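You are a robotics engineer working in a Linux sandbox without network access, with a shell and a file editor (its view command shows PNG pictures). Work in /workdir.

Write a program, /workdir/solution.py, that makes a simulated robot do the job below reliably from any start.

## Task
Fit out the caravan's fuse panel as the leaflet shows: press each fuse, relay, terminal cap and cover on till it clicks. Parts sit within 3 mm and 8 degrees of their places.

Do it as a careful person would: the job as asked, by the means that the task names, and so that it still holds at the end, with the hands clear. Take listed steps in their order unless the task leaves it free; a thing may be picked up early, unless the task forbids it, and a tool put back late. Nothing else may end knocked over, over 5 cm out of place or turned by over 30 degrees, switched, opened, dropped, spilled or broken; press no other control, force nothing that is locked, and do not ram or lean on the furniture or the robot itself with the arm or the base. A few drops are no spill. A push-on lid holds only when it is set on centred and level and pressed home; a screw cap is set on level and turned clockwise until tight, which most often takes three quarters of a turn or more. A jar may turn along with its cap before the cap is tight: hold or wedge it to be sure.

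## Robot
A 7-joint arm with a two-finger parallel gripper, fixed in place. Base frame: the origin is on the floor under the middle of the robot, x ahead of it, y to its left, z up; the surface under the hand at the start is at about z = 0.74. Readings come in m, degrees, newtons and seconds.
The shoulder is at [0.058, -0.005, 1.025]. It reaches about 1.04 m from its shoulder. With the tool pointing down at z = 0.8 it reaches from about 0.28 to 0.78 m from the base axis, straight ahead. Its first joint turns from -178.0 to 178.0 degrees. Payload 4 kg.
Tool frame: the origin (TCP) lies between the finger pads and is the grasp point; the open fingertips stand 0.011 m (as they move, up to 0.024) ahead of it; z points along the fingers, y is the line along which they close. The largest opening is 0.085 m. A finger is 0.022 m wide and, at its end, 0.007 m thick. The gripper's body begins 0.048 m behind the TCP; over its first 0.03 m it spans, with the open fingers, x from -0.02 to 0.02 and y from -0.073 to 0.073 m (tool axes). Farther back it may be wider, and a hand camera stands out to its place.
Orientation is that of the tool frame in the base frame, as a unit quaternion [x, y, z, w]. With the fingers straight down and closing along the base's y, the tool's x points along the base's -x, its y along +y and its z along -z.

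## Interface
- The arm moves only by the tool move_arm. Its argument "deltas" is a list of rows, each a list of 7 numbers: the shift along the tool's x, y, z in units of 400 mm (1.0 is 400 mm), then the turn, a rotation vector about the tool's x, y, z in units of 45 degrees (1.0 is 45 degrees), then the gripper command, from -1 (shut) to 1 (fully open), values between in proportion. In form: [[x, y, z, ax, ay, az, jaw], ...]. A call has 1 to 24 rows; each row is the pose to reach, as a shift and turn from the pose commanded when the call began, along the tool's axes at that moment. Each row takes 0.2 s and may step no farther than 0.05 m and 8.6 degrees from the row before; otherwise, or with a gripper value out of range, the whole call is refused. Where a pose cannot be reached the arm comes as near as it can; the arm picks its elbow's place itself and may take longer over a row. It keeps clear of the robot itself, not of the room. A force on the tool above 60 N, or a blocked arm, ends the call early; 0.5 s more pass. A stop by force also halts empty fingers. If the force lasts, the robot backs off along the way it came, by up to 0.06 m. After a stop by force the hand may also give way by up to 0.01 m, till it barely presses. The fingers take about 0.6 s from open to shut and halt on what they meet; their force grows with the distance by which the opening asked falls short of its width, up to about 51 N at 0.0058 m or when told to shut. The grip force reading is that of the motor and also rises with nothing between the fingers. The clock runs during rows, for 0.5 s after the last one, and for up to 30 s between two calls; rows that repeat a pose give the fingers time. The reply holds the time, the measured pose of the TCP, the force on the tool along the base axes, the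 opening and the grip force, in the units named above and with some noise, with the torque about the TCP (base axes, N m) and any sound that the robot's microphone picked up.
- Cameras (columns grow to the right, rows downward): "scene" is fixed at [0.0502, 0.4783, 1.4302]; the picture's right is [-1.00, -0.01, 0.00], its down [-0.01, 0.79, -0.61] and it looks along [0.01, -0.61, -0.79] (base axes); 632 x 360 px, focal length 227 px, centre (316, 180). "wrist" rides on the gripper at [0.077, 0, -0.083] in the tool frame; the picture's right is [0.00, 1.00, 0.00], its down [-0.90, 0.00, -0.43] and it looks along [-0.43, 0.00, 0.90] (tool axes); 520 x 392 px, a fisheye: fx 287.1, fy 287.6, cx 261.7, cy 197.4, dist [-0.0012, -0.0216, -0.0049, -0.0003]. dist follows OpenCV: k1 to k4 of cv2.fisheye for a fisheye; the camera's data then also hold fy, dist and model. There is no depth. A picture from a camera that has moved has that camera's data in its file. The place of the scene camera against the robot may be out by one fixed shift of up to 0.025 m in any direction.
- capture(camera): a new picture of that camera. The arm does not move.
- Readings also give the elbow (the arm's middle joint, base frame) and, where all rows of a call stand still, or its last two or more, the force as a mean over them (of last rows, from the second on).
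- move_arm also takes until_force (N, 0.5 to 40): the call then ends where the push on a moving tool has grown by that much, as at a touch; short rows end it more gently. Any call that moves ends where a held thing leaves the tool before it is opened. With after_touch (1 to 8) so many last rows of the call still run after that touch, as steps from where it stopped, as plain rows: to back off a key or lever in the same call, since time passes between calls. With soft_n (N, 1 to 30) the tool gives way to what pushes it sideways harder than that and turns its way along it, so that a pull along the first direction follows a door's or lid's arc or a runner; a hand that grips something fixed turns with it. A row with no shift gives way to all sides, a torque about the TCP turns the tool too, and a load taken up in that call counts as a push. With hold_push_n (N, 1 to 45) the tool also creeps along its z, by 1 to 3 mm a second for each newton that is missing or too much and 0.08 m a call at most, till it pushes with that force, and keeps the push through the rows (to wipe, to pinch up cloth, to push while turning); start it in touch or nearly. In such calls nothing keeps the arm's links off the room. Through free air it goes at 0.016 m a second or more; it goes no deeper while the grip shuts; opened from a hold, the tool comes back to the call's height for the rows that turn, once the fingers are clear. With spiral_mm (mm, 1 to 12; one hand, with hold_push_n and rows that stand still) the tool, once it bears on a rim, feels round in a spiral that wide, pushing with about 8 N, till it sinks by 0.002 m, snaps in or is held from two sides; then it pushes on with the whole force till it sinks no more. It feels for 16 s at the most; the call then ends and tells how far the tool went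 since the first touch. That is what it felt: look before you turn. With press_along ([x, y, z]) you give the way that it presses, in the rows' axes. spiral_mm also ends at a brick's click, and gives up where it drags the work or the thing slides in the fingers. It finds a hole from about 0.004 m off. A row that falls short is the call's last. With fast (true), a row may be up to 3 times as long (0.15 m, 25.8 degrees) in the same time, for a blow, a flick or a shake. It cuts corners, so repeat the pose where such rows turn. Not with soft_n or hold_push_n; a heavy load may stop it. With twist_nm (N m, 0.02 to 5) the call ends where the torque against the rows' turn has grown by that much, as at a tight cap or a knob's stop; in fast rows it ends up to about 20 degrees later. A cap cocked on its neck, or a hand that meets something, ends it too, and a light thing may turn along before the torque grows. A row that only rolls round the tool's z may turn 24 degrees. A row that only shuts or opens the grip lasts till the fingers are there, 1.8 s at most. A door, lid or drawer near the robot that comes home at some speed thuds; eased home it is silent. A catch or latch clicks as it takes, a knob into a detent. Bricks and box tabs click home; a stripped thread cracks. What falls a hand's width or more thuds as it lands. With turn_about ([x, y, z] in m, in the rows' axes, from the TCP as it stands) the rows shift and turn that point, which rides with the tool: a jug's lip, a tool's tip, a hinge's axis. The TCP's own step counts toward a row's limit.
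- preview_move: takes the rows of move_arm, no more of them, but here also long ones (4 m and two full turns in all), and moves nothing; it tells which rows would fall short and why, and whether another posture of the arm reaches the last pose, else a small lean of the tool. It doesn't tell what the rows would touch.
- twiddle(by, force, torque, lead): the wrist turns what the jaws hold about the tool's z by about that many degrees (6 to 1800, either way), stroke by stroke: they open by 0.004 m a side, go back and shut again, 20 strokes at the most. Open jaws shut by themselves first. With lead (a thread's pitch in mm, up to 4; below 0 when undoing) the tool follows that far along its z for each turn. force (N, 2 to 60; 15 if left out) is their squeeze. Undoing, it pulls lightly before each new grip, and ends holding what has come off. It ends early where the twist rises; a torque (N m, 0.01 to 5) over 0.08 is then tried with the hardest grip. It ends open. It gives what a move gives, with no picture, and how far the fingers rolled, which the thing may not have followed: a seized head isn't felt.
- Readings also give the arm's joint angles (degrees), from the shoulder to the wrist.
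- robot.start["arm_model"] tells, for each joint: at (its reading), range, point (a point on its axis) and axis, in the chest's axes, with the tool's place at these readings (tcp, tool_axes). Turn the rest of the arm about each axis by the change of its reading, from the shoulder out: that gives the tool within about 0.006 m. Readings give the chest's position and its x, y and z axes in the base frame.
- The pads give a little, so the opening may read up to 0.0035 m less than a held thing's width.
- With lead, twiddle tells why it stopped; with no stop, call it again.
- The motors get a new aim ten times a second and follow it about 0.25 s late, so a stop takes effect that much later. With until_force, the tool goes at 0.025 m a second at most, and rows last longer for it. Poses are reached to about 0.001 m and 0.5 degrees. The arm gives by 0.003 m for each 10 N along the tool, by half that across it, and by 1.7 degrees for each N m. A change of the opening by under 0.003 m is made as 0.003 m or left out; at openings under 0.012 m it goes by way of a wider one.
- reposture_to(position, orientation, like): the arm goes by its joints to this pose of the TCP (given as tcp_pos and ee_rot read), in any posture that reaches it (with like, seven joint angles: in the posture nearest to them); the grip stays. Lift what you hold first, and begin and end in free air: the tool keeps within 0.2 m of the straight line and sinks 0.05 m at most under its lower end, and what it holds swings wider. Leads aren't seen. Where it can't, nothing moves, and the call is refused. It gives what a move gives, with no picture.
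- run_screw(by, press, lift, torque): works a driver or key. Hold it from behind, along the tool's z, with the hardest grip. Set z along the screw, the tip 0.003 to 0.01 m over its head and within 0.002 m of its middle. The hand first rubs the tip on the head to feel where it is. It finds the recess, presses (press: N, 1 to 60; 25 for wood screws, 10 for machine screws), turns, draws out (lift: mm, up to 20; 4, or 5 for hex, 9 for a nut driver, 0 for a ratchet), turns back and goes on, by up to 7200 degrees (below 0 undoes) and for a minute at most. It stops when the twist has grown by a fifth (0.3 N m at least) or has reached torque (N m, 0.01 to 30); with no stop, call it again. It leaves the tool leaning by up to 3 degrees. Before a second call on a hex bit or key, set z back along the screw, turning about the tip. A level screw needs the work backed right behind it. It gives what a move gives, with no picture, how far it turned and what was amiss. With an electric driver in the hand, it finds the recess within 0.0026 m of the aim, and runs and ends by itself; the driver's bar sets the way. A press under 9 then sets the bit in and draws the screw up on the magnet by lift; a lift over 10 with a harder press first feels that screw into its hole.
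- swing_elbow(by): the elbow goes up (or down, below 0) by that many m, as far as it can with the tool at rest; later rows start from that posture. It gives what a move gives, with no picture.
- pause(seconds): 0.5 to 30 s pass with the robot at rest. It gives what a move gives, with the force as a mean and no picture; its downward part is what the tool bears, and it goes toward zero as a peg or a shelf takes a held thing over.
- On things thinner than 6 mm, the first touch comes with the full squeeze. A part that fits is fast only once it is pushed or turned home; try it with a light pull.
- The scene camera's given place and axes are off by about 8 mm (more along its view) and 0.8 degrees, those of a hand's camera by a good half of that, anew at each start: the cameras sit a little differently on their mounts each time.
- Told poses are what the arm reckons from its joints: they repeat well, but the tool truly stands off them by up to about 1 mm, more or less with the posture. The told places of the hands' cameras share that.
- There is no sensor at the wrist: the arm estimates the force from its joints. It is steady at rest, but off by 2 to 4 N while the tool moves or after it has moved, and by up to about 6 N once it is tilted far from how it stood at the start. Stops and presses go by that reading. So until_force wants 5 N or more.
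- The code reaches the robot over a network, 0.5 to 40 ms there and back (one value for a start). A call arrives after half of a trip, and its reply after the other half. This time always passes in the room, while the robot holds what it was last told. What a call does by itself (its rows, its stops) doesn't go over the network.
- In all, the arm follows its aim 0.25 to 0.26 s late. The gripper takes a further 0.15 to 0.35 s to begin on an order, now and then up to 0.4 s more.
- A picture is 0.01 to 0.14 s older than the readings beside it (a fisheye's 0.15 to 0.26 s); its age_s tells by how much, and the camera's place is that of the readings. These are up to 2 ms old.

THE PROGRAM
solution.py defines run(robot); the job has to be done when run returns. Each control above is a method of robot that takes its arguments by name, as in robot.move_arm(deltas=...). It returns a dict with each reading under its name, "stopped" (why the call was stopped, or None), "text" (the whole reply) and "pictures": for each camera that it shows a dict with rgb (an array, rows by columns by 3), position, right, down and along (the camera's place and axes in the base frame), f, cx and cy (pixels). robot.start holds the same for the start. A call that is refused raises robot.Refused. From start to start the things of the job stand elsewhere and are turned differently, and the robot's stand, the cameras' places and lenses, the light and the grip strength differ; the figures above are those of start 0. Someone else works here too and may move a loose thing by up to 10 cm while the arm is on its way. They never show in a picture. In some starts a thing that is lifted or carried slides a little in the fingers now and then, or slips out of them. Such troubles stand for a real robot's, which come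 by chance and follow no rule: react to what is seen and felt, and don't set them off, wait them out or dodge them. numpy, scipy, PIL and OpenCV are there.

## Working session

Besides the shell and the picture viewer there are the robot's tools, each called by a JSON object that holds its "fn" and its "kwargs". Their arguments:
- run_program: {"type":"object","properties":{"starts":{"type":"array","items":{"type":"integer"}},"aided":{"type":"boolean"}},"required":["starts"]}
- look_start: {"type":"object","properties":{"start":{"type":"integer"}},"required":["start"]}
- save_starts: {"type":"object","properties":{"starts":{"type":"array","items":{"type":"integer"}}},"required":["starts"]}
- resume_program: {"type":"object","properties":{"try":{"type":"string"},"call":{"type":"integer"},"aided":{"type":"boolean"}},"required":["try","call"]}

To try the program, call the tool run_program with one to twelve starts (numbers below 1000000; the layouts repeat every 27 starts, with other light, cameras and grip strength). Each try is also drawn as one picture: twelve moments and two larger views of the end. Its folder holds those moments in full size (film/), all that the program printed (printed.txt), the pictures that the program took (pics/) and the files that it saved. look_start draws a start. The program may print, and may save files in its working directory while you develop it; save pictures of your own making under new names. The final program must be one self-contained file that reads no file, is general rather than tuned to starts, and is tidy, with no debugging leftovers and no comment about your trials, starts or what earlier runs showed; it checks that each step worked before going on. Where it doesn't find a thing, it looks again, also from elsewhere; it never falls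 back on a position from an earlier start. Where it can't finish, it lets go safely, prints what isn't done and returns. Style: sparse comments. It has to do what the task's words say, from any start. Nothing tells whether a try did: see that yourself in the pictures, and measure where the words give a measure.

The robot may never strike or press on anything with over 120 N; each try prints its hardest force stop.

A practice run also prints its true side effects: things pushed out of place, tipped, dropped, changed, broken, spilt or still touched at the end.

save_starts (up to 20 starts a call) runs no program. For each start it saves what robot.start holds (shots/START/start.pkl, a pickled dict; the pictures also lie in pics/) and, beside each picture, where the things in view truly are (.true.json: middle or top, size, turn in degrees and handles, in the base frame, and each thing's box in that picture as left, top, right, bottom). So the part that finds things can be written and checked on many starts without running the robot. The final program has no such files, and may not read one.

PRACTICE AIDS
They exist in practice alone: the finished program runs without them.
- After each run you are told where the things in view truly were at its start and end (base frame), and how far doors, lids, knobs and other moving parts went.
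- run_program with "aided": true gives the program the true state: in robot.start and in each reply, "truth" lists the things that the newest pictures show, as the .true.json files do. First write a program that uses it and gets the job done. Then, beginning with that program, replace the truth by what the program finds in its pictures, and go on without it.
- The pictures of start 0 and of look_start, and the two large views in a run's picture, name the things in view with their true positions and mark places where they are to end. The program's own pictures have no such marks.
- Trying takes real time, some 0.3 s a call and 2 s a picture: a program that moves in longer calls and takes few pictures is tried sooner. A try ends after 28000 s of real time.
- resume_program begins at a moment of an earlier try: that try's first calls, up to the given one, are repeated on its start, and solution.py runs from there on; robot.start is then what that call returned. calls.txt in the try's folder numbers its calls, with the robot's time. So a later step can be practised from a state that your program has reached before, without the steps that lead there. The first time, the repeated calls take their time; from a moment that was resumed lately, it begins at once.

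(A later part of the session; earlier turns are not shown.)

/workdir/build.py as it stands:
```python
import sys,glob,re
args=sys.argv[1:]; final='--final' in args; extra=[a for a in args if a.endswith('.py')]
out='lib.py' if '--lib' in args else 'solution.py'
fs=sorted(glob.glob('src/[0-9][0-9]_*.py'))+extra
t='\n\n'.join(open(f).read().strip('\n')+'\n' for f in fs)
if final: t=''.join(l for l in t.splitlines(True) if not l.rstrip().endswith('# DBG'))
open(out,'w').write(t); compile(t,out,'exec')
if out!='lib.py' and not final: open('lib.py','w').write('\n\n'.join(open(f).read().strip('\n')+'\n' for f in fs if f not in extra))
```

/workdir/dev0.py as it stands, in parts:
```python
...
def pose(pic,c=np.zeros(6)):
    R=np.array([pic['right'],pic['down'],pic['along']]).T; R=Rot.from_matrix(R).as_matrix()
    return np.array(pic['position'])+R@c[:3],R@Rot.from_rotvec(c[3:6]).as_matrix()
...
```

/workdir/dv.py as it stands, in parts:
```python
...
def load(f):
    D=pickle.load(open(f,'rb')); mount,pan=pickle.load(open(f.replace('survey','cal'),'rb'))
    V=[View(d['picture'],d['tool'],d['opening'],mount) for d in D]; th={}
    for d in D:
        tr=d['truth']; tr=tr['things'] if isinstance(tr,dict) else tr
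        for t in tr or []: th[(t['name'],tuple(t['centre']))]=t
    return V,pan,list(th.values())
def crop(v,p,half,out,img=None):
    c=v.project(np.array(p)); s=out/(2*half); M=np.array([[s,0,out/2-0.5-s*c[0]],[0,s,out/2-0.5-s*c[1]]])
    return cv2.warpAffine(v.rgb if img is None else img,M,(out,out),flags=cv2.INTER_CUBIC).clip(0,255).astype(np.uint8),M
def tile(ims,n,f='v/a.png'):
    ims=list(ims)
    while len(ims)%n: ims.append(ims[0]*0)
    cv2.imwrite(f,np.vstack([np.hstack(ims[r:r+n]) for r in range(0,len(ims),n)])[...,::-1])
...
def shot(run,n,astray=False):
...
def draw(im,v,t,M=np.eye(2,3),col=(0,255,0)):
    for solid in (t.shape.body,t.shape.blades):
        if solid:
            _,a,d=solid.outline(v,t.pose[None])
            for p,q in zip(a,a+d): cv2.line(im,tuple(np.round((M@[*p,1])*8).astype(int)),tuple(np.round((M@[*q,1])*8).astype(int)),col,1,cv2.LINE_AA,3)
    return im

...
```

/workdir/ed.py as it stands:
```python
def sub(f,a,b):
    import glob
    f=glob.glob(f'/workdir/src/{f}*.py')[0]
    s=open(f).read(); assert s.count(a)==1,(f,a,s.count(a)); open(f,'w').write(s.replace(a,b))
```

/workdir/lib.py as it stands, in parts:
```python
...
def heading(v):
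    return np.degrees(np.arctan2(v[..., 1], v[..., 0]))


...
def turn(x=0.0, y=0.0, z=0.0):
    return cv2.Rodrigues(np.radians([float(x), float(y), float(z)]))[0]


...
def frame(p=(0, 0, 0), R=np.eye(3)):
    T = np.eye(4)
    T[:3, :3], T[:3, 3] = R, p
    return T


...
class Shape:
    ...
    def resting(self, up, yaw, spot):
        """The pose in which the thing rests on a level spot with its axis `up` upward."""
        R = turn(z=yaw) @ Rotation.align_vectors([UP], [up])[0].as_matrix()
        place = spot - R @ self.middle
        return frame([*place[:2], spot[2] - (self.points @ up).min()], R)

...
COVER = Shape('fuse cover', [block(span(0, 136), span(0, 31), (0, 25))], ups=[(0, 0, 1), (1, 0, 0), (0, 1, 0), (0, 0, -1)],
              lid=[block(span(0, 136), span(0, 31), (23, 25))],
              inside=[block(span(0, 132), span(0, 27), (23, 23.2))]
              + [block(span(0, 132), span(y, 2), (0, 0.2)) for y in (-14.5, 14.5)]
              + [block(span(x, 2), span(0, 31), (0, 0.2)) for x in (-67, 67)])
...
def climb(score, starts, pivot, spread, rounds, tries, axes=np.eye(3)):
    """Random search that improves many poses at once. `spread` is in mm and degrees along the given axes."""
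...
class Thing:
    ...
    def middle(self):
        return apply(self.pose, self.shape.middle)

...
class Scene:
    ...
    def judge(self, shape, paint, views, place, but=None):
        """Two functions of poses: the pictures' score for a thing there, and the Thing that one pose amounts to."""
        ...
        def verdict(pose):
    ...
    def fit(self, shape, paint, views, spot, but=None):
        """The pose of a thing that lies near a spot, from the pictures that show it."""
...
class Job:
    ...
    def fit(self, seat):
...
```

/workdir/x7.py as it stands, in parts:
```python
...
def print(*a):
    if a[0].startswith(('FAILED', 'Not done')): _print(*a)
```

```bash
cd /workdir && cat > e33.py <<'EOF'
from dv import *
import lib
out=pickle.load(open('/tmp/cls.pkl','rb')); ims=[]
for a in sys.argv[1:]:
    o=next(o for o in out if f'{o[0][:3]}{o[0][9:]}:{o[1]}'==a); run,n,p=o[:3]
    VS=[shot(run,n+j) for j in (0,1)]; S=VS[0][1]; V=[v for v,_ in VS]
    S.things=[t for t in S.things if t.fitted or t.paint!='clear' or np.linalg.norm((t.middle-p)[:2])>0.03]
    spot=np.array([*p[:2],S.table]); score,verdict=S.judge(COVER,'clear',V,spot); t=S.fit(COVER,'clear',V,spot); yaw=heading(t.pose[:3,0]); res=[]
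    for up in ((0,0,1),(0,0,-1),(0,1,0)):
        st=np.array([COVER.resting(np.array(up,float),0,np.array([*t.middle[:2],S.table]))]); st=frame([*t.middle[:2],0],turn(z=yaw-heading(st[0,:3,0])))@frame([*-t.middle[:2],0])@st
        P,s=climb(score,st,COVER.middle,np.array([3,3,0,0,0,2]),14,40); res.append(verdict(P[0]))
    print(a,[(round(r.score),round(r.quality,2)) for r in res],'fit',round(t.score))
    for v in V: ims.append(draw(*(lambda im,M:(im,v,res[1],M))(*crop(v,p,150,300))) if v is V[1] and 0 else crop(v,p,150,300)[0])
tile(ims,6)
EOF
python3 e33.py 0271:242 02718:148 02720:192 02739:301 0301:188 03029:174 0300:182 0270:151 03025:175
```

```text
0271:242 [(26595, np.float64(0.78)), (27858, np.float64(0.95)), (25139, np.float64(0.84))] fit 26593
02718:148 [(22332, np.float64(0.73)), (23353, np.float64(0.93)), (19893, np.float64(0.69))] fit 22331
02720:192 [(23048, np.float64(0.74)), (23759, np.float64(0.9)), (20660, np.float64(0.68))] fit 23049
02739:301 [(21190, np.float64(0.74)), (21860, np.float64(0.92)), (20914, np.float64(0.74))] fit 21189
0301:188 [(12464, np.float64(0.78)), (12063, np.float64(0.76)), (12436, np.float64(0.81))] fit 12462
03029:174 [(24912, np.float64(0.8)), (24587, np.float64(0.85)), (26079, np.float64(0.81))] fit 24909
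0300:182 [(25835, np.float64(0.92)), (24317, np.float64(0.86)), (26704, np.float64(0.94))] fit 25835
0270:151 [(21269, np.float64(0.97)), (21381, np.float64(0.99)), (22022, np.float64(0.96))] fit 21268
03025:175 [(25394, np.float64(0.85)), (22758, np.float64(0.69)), (25427, np.float64(0.86))] fit 25395
```

View /workdir/v/a.png

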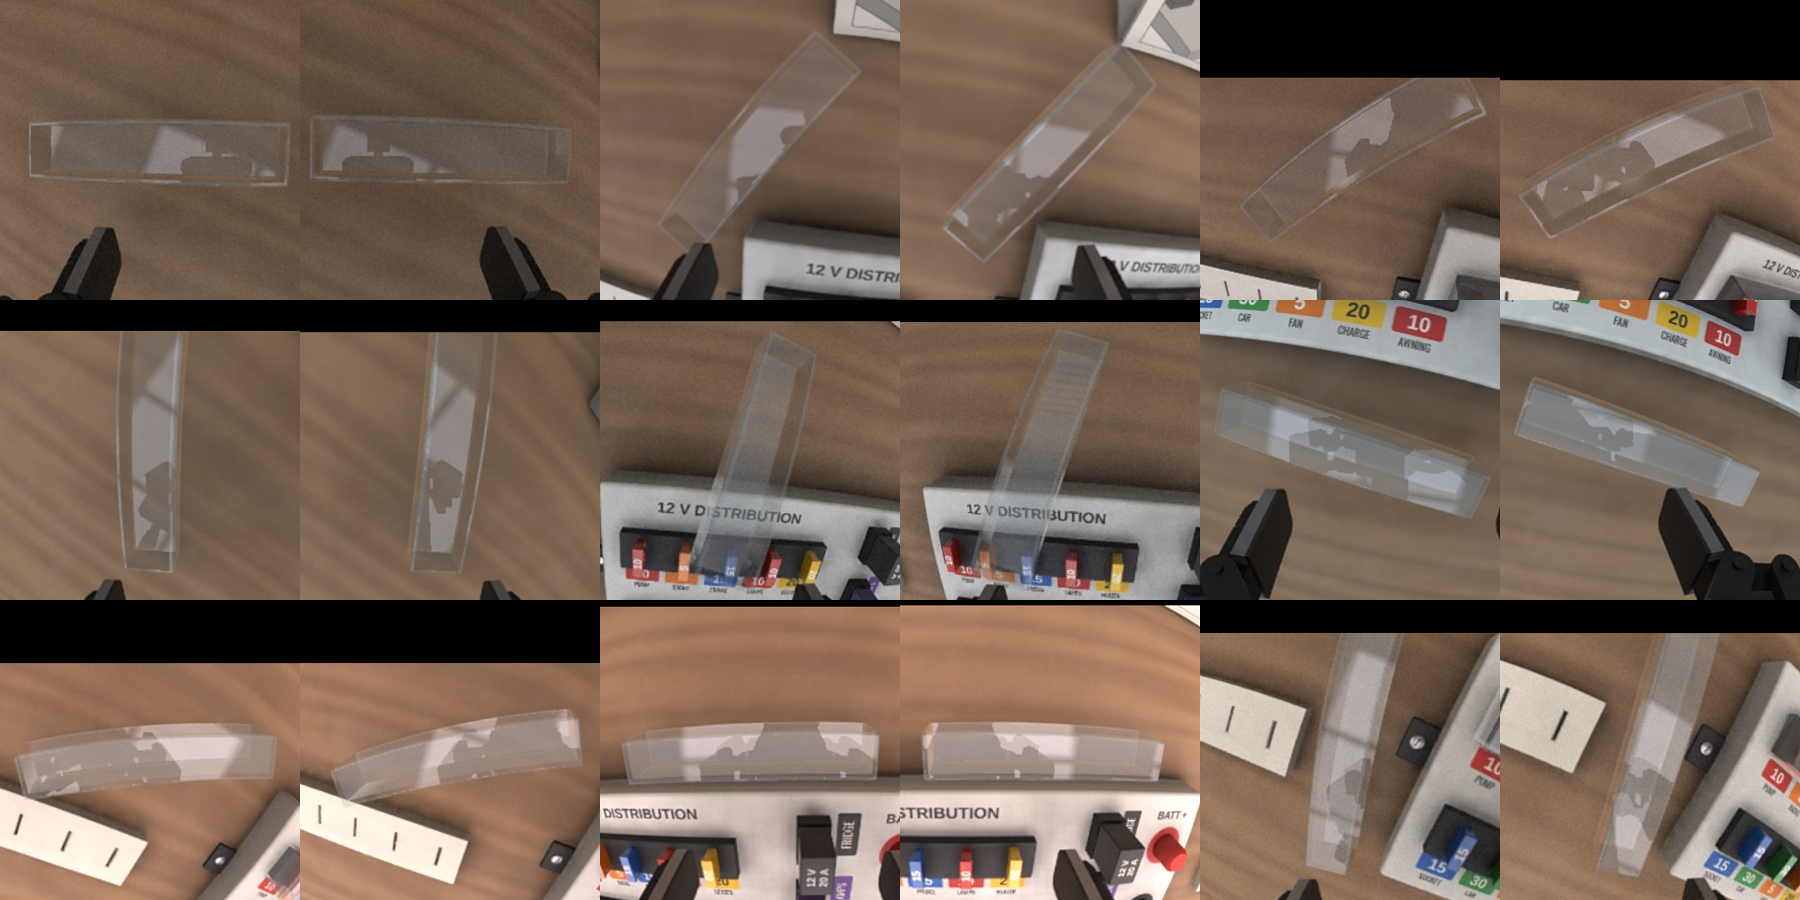

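```bash
cd /workdir && cat > /tmp/ed4.py <<'EOF'
from ed import sub
sub('50', """        usual = poses[:, 2, :3] @ shape.ups[0] > 0.9
        thing = verdict(poses[np.argmax(scores + 0.05 * np.abs(scores) * usual)])
""", """        bonus = (0.01 if shape.lid else 0.05) * (poses[:, 2, :3] @ shape.ups[0] > 0.9)
        thing = verdict(poses[np.argmax(scores + bonus * np.abs(scores))])
""")
EOF
python3 /tmp/ed4.py && python3 build.py --lib && python3 e32.py 026 027 029 030 | tr ' ' '\n' | grep -E "untouched|UUU|U0\.[678]|:S" | tr '\n' ' '; python3 - <<'EOF'
from dv import *
import lib
out=pickle.load(open('/tmp/cls.pkl','rb')); M=[]
for o in out:
    if o[3] or o[4]=='H': continue
    run,n,p=o[:3]
    VS=[shot(run,n+j) for j in (0,1)]; S=VS[0][1]; V=[v for v,_ in VS]
    S.things=[t for t in S.things if t.fitted or t.paint!='clear' or np.linalg.norm((t.middle-p)[:2])>0.03]
    spot=np.array([*p[:2],S.table]); score,verdict=S.judge(COVER,'clear',V,spot); t=S.fit(COVER,'clear',V,spot); yaw=heading(t.pose[:3,0]); res=[]
    for up in ((0,0,1),(0,0,-1),(0,1,0)):
        st=np.array([COVER.resting(np.array(up,float),0,np.array([*t.middle[:2],S.table]))]); st=frame([*t.middle[:2],0],turn(z=yaw-heading(st[0,:3,0])))@frame([*-t.middle[:2],0])@st
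        res.append(climb(score,st,COVER.middle,np.array([3,3,0,0,0,2]),14,40)[1][0])
    M.append(np.array(res[1:])/res[0])
print('\nratios H,S over U (untouched):',np.percentile(M,[0,50,90,97,100],axis=0).round(3).T)
EOF
```

```text
untouched UUUUUUUUUUUUUUUUUUUUUUSUUUUUUUUUHUUUHUUUUUUUUUUUUUUUUUUUUUUUUUUUUUUUUUUUUHUUUUUUUUUUUUUUUUUU 0270:151:S0.96 0270:187:S0.88 0270:189:S0.95 02715:190:S0.84 02716:299:S0.96 0300:182:S0.94 0300:203:S0.94 0300:215:S0.93 0300:227:S0.94 0300:233:S0.94 0300:239:S0.94 0301:188:U0.78 0301:191:U0.73 0301:208:S0.95 0301:210:S0.95 03016:175:S0.97 03018:176:S0.9 03023:172:S0.88 03025:156:S0.97 03025:173:S0.94 03025:175:U0.85 03025:178:U0.85 03025:181:S0.87 03029:174:S0.81 
ratios H,S over U (untouched): [[0.912 0.956 0.96  0.963 1.   ]
 [0.836 0.914 0.981 0.993 1.03 ]]
```

```bash
cd /workdir && ls && wc -l src/*
```

```text
Q0.pkl
ba.py
ba2.py
build.py
cal0.npy
cal0.pkl
crop.py
ctx.py
dev0.py
dv.py
e1.py
e10.py
e11.py
e12.py
e13.py
e14.py
e15.py
e16.py
e17.py
e18.py
e19.py
e2.py
e20.py
e21.py
e22.py
e23.py
e24.py
e25.py
e26.py
e27.py
e28.py
e29.py
e3.py
e30.py
e31.py
e32.py
e33.py
e4.py
e5.py
e6.py
e7.py
e8.py
e9.py
ed.py
hv.py
lg.py
lg2.py
lib.py
lst.py
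mkres.py
mont.py
o1.txt
o2.txt
obs.npy
or1.py
pics
runs
seg.py
shots
sl.py
solution.py
src
src_019
src_023
src_026
src_029
start0
sv.py
t1.py
t2.py
t3.py
t4.py
t5.py
t5h.py
t6.py
t7.py
t8.py
t9.py
v
x1.py
x2.py
x3.py
x4.py
x5.py
x6.py
x7.py
x8.py
xr.py
zoom.py
   138 src/00_geometry.py
   178 src/10_arm.py
    98 src/20_camera.py
    35 src/25_paint.py
   145 src/30_panel.py
   149 src/40_shapes.py
   345 src/50_scene.py
   294 src/60_planning.py
   407 src/70_job.py
    33 src/xbase.py
    50 src/xkin.py
  1872 total
```

```bash
cd /workdir && cat src/70_job*
```

```text
TABLE_HEIGHT = 0.74
HARDEST_PRESS = 50


def search_path(width, *first):
    """Small steps in the panel's axes: through some first points, then to and fro over a wider area."""
    sweeps = [(way * side * width, y) for y, way in ((1.3, 1), (-1.3, -1), (2.6, 1), (-2.6, -1)) for side in (1, -1)]
    turns = np.array([(0, 0), *first, *sweeps])
    steps = [np.linspace(a, b, round(np.linalg.norm(b - a) / 1.3) + 1)[1:] for a, b in zip(turns, turns[1:])]
    return np.concatenate([turns[:1], *steps]) @ np.eye(2, 3) * MM


BLADE_SEARCH = search_path(3.9, (2.6, 0), (-3.9, 0), (3.9, 0))
HOOD_SEARCH = search_path(5.2, (0, -1.3), (0, 1.3), (0, 0), (3.9, 0), (-5.2, 0), (7.8, 0), (-7.8, 0))


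class Slip(Trouble):
    """The held part has left the fingers."""


class Job:
    def __init__(self, robot):
        self.robot, self.arm = robot, Arm(robot)
        self.mount, self.scene, self.planner = np.zeros(6), None, None
        self.grasp, self.lost_at, self.missed_at = None, None, None

    def look(self):
        time.sleep(0.3)  # the pictures lag behind the arm
        picture = self.robot.capture(camera='wrist')['pictures']['wrist']
        view = View(picture, self.arm.pose, self.arm.opening, self.mount)
        if self.scene:
            self.scene.paint(view)
        self.shots = getattr(self, 'shots', 0) + 1; log('   picture', self.shots); pickle.dump((picture, self.arm.pose, self.arm.opening, self.mount, self.scene and (self.scene.panel, self.scene.gains, self.scene.edge, [(t.shape.name, t.paint, t.pose, t.fitted) for t in self.scene.things])), open(f'p{self.shots:03d}.pkl', 'wb'))  # DBG
        return view

    @staticmethod
    def overhead(radius, azimuth, z, lean):
        return frame(radius * bearing(azimuth) + z * UP, hand_axes(azimuth, lean, azimuth))

    def find_panel(self):
        first = View(self.robot.start['pictures']['wrist'], self.arm.pose, self.arm.opening, self.mount)
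        panel = spot_panel(first, TABLE_HEIGHT)
        azimuth = 0.6 * heading(self.arm.pose[:3, 3]) if panel is None else heading(panel[:3, 3])
        for swing in (0, -25, 25, -50, 50):
            self.arm.reposture(self.overhead(0.48, azimuth + swing, TABLE_HEIGHT + 0.26, 15))
            view = self.look()
            panel = spot_panel(view, TABLE_HEIGHT)
            if panel is not None:
                return panel, view
        raise Trouble('the panel was not found')

    def survey(self, panel):
        views = []
        for k, swing in enumerate((44, 22, 0, -22, -44)):
            for radius, height, lean in ((0.38, 0.22, 10), (0.64, 0.23, 28))[::-1 if k % 2 else 1]:
                pose = self.overhead(radius, heading(panel[:3, 3]) + swing, panel[2, 3] + height, lean)
                if self.scene:
                    self.travel(pose, FULL_OPENING)
                else:
                    self.arm.go(pose)
                views.append(self.look())
        return views

    def get_bearings(self):
        """Finds the panel, calibrates the camera on its labels and takes stock of the table."""
        panel, view = self.find_panel()
        views = [view]
        for twist, lean, distance in ((90, 25, 0.23), (0, -25, 0.21), (0, 10, 0.22), (180, 10, 0.22)):
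            twist += heading(panel[:3, 0])
            R = hand_axes(twist, lean, twist)
            eye = apply(panel, PANEL_TOP * MM * UP) - distance * R @ turn(y=-14) @ UP
            self.arm.go(frame(eye - R @ CAMERA_PLACE, R))
            views.append(self.look())
        rough = [spot_panel(view, panel[2, 3], panel) for view in views]
        panel = self.calibrate(views, [pose if pose is None else refine_panel(view, pose, (7, 4, 2, 1.5), (9, 9, 9, 0.5, 0.5, 1))
                                       for view, pose in zip(views, rough)], panel)
        views += self.survey(panel)
        panel = self.calibrate(views, [refine_panel(view, panel) for view in views], panel)
        log('panel', panel[:3, 3], heading(panel[:3, 0]))  # DBG
        self.scene = Scene(panel, views)
        self.scene.detect(views)
        self.planner = Planner(self.arm, self.scene)

    def calibrate(self, views, edges, panel):
        usable = [(view, found) for view, found in zip(views, edges) if found is not None]
        if len(usable) < 2:
            raise Trouble("the panel's labels could not be made out")
        self.mount, panel = calibrate(*zip(*usable), panel, self.mount)
        for view in views:
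            view.remount(self.mount)
        return panel

    def check_hold(self):
        arm = self.arm
        if self.grasp and ('left the tool' in (arm.reply['stopped'] or '') or arm.reply['grip_force'] < 5
                           or arm.opening < self.grasp.least_width):
            self.lost_at = apply(arm.pose @ self.grasp.held, self.grasp.shape.middle)
            self.grasp = None
            raise Slip('the part slipped out of the fingers')

    def travel(self, target, opening=None):
        load = self.grasp.load if self.grasp else None
        width = self.grasp.width if self.grasp else self.arm.asked_opening if opening is None else opening
        A, via, B = self.planner.route(target, width, load)
        step = 0.03 if self.grasp else 0.04
        legs = [(A, (), None)] * bool(A[2, 3] > self.arm.aim[2, 3] + MM) + [(B, via, opening)]
        for pose, points, jaws in legs + [(target, (), None)] * bool(B[2, 3] > target[2, 3]):
            for _ in range(2):
                arrived = self.arm.go(pose, step, points, jaws)
                self.check_hold()
                if arrived or np.linalg.norm(self.arm.pose[:3, 3] - pose[:3, 3]) > 0.02:
                    break
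                points = ()
            if not arrived:
                self.regain_posture()
                raise Trouble('the arm did not get through')

    def regain_posture(self):
        """Takes the hand up and inward, and brings the arm into its usual posture there."""
        home = self.overhead(0.45, heading(self.arm.pose[:3, 3]), self.scene.table + 0.3, 10)
        self.back_off(0.025)
        for place in (raised_to(self.arm.pose, home[2, 3])[:3, 3], home[:3, 3]):
            self.arm.go(frame(place, self.arm.pose[:3, :3]))
        self.arm.reposture(home)
        self.check_hold()

    def touch(self, pose, beyond=3 * MM):
        """Lowers the tool till it meets something. Returns how far above the pose it then stands."""
        self.arm.touch(shifted(pose, -beyond * UP))
        self.check_hold()
        return self.arm.pose[2, 3] - pose[2, 3]

    def rise(self, by):
        self.arm.go(self.arm.above(self.arm.aim, by), 0.015)
        self.check_hold()

    def let_go(self, opening, rise):
        if np.linalg.norm(self.arm.lag()) > 1.5 * MM:
            self.arm.move(self.arm.pose)
        self.grasp = None
        self.arm.grip(opening)
        self.rise(rise)

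    def inspect(self, spot, radius=0.06, height=0.16):
        spot = np.array([*spot[:2], self.scene.table])
        views = []
        for pose in self.planner.viewpoints(spot, height):
            self.travel(pose, FULL_OPENING)
            self.arm.raise_elbow()
            views.append(self.look())
        self.scene.update(views, spot, radius)

    def look_for(self, seat, spot):
        """The part for a seat that lies at a spot, or None. Where one is missing, a poor match will do for a few tries."""
        self.inspect(spot, 0.07)
        hunches = self.scene.hunches_for(seat)
        if self.scene.lacks(seat) and hunches and hunches[0].quality > 0 and len(self.planner.failed) < 6:
            self.scene.add(hunches[0])
        return self.scene.nearest(seat, spot, 0.04)

    def follow_hunches(self, seat):
        for hunch in self.scene.hunches_for(seat)[:3]:
            part = self.look_for(seat, hunch.middle) if self.scene.lacks(seat) else None
            if part:
                return part
        return None

    def find(self, seat):
        """A part for this seat, seen from close by."""
        scene, surveys = self.scene, 0
        for _ in range(8):
            part = None
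            scene.cover_astray = seat.shape is COVER and (scene.lacks(seat) or bool(scene.covers_on_panel()))
            known = scene.nearest(seat, apply(scene.panel, seat.place))
            if self.lost_at is not None:
                spot, self.lost_at = self.lost_at, None
                part = self.look_for(seat, spot)
                if part is None and scene.lacks(seat):
                    self.inspect(spot, 0.17, 0.26)
                    part = self.follow_hunches(seat)
            elif known and (surveys or not scene.lacks(seat)):
                self.lost_at = known.middle
            elif surveys < 2:
                surveys += 1
                scene.update(self.survey(scene.panel), scene.panel[:3, 3], 1.0)
                part = self.follow_hunches(seat)
                for thing in [] if part else scene.loose(paint=seat.paint):
                    if len(scene.loose(thing.shape, thing.paint)) > scene.wanted(thing.shape, thing.paint):
                        self.inspect(thing.middle)  # from afar one shape may pass for another
            if part:
                return part
        return None

    def hover(self, grasp):
        self.travel(shifted(grasp.tool, 0.012 * UP - 0.045 * grasp.tool[:3, 2]), grasp.opening)

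    def drag(self, part):
        """Slides a part that has no room beside it into the open, with the shut fingertips on its top."""
        self.planner.failed.clear()
        found = self.planner.dragging(part)
        if found is None:
            raise Trouble('the fingers have no room beside it')
        tool, shift = found
        log('  drag', part.told(), shift)  # DBG
        self.travel(shifted(tool, 0.012 * UP), 0)
        self.touch(tool)
        self.arm.move(shifted(self.arm.pose, -2.5 * MM * UP))
        self.arm.move(shifted(self.arm.aim, shift), 0.008)
        self.back_off(0.03)
        self.scene.things.remove(part)
        self.lost_at = part.middle + 0.6 * shift

    def pick(self, part, seat, first):
        """Takes the part. Returns the part's and the tool's pose on a stage, or None twice if it can go to its seat."""
        self.hover(first[0])
        seen = self.scene.refit(part, [self.look()])
        log('   refit', seen.told(), 'moved', (seen.middle - part.middle) / MM)  # DBG
        moved = np.linalg.norm(seen.middle - part.middle)
        if seen.quality < min(0.4, part.quality - 0.2) or moved > 8 * MM:
            self.missed_at, before = part.middle, self.missed_at
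            if before is None or np.linalg.norm(before - part.middle) > 2.5 * MM:  # else it was found there again
                raise Trouble('it does not lie where it was expected')
        elif moved > 2 * MM or part.shape is not COVER:
            part.pose = seen.pose
        grasp, stage, put = self.planner.plan(part, seat) or first
        log('  grasp', grasp.shape.name, 'direct' if stage is None else 'to stage', f'cost {grasp.cost:.1f} axis {grasp.axis} lean {angle_between(grasp.tool[:3, 2], -UP):.0f} roll {self.arm.roll(grasp.tool):.0f}', grasp.tool[:3, 3], grasp.opening, grasp.feel)  # DBG
        self.planner.failed.append(grasp.tool)
        if np.abs(grasp.tool - first[0].tool).max() > 0.1 or grasp.opening != first[0].opening:
            self.hover(grasp)
        lowest = Hand(grasp.opening).lowest(grasp.tool)
        self.arm.go(shifted(grasp.tool, (part.bottom + part.height - lowest + 0.006) * UP))
        height = self.touch(grasp.tool, 3 * MM * grasp.feel)
        log('   height at grasp', height / MM)  # DBG
        if height > 2.5 * MM:
            raise Trouble('a finger came down on something')
        grasp.close_at(raised_to(self.arm.pose, grasp.tool[2, 3]) if grasp.feel else self.arm.pose)
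        narrowest = grasp.width if grasp.shape is part.shape else part.breadth
        width = self.arm.grip(0 if grasp.shape.blades and grasp.axis < 2 else max(narrowest - 4.5 * MM, 0))
        empty = self.arm.reply['grip_force'] < 8
        if empty or not grasp.least_width < width < (grasp.width + 2.5 * MM if stage is None else grasp.opening - MM):
            if empty:
                self.scene.things.remove(part)
            self.let_go(grasp.opening, 0.03)
            raise Trouble('the fingers did not close on it squarely')
        self.planner.failed.pop()
        self.scene.things.remove(part)
        self.grasp = grasp
        return stage, put

    def set_down(self, seat, stage, put):
        self.travel(shifted(put, 0.012 * UP))
        height = self.touch(put, 8 * MM)
        log('   set down at height', height / MM)  # DBG
        part = Thing(self.grasp.shape, seat.paint, stage)
        self.scene.things.append(part)
        self.lost_at = part.middle
        self.let_go(self.grasp.opening, 0.03)
        return part

    def put_back(self, seat):
        """Sets the held part down on the free table."""
        shape = self.grasp.shape
        for up, ready in [(up, ready) for ready in (shape is seat.shape, False) for up in shape.ups]:
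            upward = self.grasp.held[:3, :3] @ up
            if abs(upward[1]) < 0.2 and -29 < np.degrees(np.arctan2(upward[0], -upward[2])) < 69:
                found = self.planner.staging([self.grasp], shape, up, seat, ready=ready)
                if found:
                    return self.set_down(seat, *found[1:])
        raise Trouble('there is no place to set it down')

    def feel_for_socket(self, seat, home):
        """Slides the part over its socket under a light push, till blades are caught or a hood has sunk on."""
        for offset in (BLADE_SEARCH if seat.shape.blades else HOOD_SEARCH) @ self.scene.panel[:3, :3].T:
            wanted = raised_to(shifted(home, offset), self.arm.pose[2, 3])
            self.arm.bear(wanted, 1.8 * MM)
            self.check_hold()
            log('     slide', (offset @ self.scene.panel[:3, :3] / MM).round(1), ((self.arm.pose - home)[:3, 3] @ self.scene.panel[:3, :3] / MM).round(1))  # DBG
            caught = np.linalg.norm((self.arm.pose - wanted)[:2, 3]) > 2.3 * MM
            if caught if seat.shape.blades else self.arm.pose[2, 3] - home[2, 3] < (4.7 if caught else 2.3) * MM:
                return shifted(home, (0.9 * self.arm.pose + 0.1 * wanted - home)[:3, 3] * [1, 1, 0])
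        raise Trouble('its socket was not felt')

    def press(self, home, down_to):
        """Pushes straight down, a little harder each time, till it clicks or the tool is that near to `home`."""
        clicks, z = self.arm.clicks, self.arm.pose[2, 3] - 3 * MM
        for _ in range(22):
            z -= 2.5 * MM
            self.arm.bear(raised_to(home, self.arm.pose[2, 3]), self.arm.pose[2, 3] - z)
            self.check_hold()
            off = (self.arm.pose - home)[:3, 3]
            log('     press', (off @ self.scene.panel[:3, :3] / MM).round(1), self.arm.force)  # DBG
            if (self.arm.clicks > clicks or off[2] < down_to or np.linalg.norm(off[:2]) > 3 * MM
                    or self.arm.force[2] > HARDEST_PRESS or self.arm.reply['stopped']):
                break
        self.arm.move(raised_to(home, self.arm.pose[2, 3]), 0.008)
        return off[2]

    def insert(self, seat):
        """Pushes the held part into its socket and lets go."""
        home = self.planner.seated_tool(self.grasp, seat)
        if home is None:
            raise Trouble('the hand has no room at the seat')
        self.travel(shifted(home, (seat.mouth + 0.012) * UP))
        self.look(); log('   held', self.grasp.held.round(5).tolist())  # DBG
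        height = self.touch(home, 0)
        log('   touched', (height - seat.mouth) / MM, 'over the mouth', ((self.arm.pose - home)[:3, 3] @ self.scene.panel[:3, :3] / MM).round(1))  # DBG
        if height > seat.mouth + 4 * MM or (seat.shape.blades and height < 0.5 * MM):
            raise Trouble('it does not sit in the fingers as planned')
        home = self.feel_for_socket(seat, home)
        if self.press(home, 3 * MM if seat.shape is FUSE else -2 * MM) > seat.mouth - 2 * MM:
            raise Trouble('it did not go into its socket')
        self.let_go(self.grasp.width + 8 * MM, seat.shape.core[1, 2] + 0.012)

    def press_home(self, seat):
        """Presses on the part's top with shut fingers. Returns how far above its seat it then stands."""
        top = apply(self.scene.panel, seat.place + seat.shape.core[1, 2] * UP)
        home = frame(top + fingertip(0) * UP, hand_axes(heading(self.scene.panel[:3, 0])))
        self.travel(shifted(home, (seat.mouth + 0.008 if seat.shape is not CAP else 0.015) * UP), 0)
        height = self.touch(home)
        log('   top felt', height / MM)  # DBG
        if -1.5 * MM < height < seat.mouth + 0.5 * MM:
            height = self.press(home, -2 * MM)
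        self.rise(0.02)
        return height

    def fit(self, seat):
        part, misfits, drags = None, 0, 0
        self.planner.failed.clear()
        for _ in range(22):
            try:
                if self.grasp:
                    misfits += 1
                    if misfits % 2 or seat.shape.blades:
                        self.put_back(seat)
                    else:
                        self.grasp.turn_over()  # the pictures don't tell which side of a hood is open
                        part = self.put_back(seat)
                part = part or self.find(seat)
                if part is None or drags > 4:
                    return False
                self.lost_at = part.middle
                plan = self.planner.plan(part, seat)
                if plan is None:
                    drags += 1
                    self.drag(part)
                    part = None
                    continue
                stage, put = self.pick(part, seat, plan)
                if stage is not None:
                    staged = self.set_down(seat, stage, put)
                    part = staged if staged.shape is seat.shape and part.lies_square(self.scene.table) else None
                    continue
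                clicks = self.arm.clicks
                self.insert(seat)
                part = Thing(seat.shape, seat.paint, self.scene.panel @ frame(seat.place))
                self.scene.things.append(part)
                self.lost_at = part.middle
                height = self.press_home(seat) if self.arm.clicks == clicks else 0
                log('  END', seat.name, 'height', height / MM, 'clicks', self.arm.clicks - clicks)  # DBG
                if self.arm.clicks == clicks and abs(height) > 0.7 * MM:
                    raise Trouble('it did not click')
                part.fitted, self.lost_at = True, None
                return True
            except Trouble as trouble:
                print(f'{seat.name}: {trouble}')
                log('  TROUBLE', seat.name, trouble)  # DBG
                part = None
                self.back_off(0.025)
        return False

    def back_off(self, by):
        if np.linalg.norm(self.arm.lag()) > 1.5 * MM:
            self.arm.move(self.arm.pose)
        try:
            self.rise(by)
        except Slip:
            pass

    def leave(self, seat):
        """Ends with empty fingers, well above the work."""
        try:
            if self.grasp:
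                self.put_back(seat)
        except Trouble:
            if self.grasp:
                self.arm.touch(raised_to(self.arm.pose, self.scene.table))
                self.let_go(self.grasp.opening, 0.03)
        self.back_off(0.1)

    def run(self):
        """Returns the seats that are still empty."""
        self.get_bearings()
        for k, seat in enumerate(SEATS):
            log('SEAT', seat.name, self.arm.reply['time_s'])  # DBG
            if not self.fit(seat):
                self.leave(seat)
                return SEATS[k:]
        self.leave(SEATS[-1])
        return []


def run(robot):
    try:
        left = Job(robot).run()
        print('Not done: ' + '; '.join(seat.name for seat in left) if left else 'Every part has clicked home.')
    except Trouble as trouble:
        print(f'Not done: the panel is not fitted out, since {trouble}.')
```

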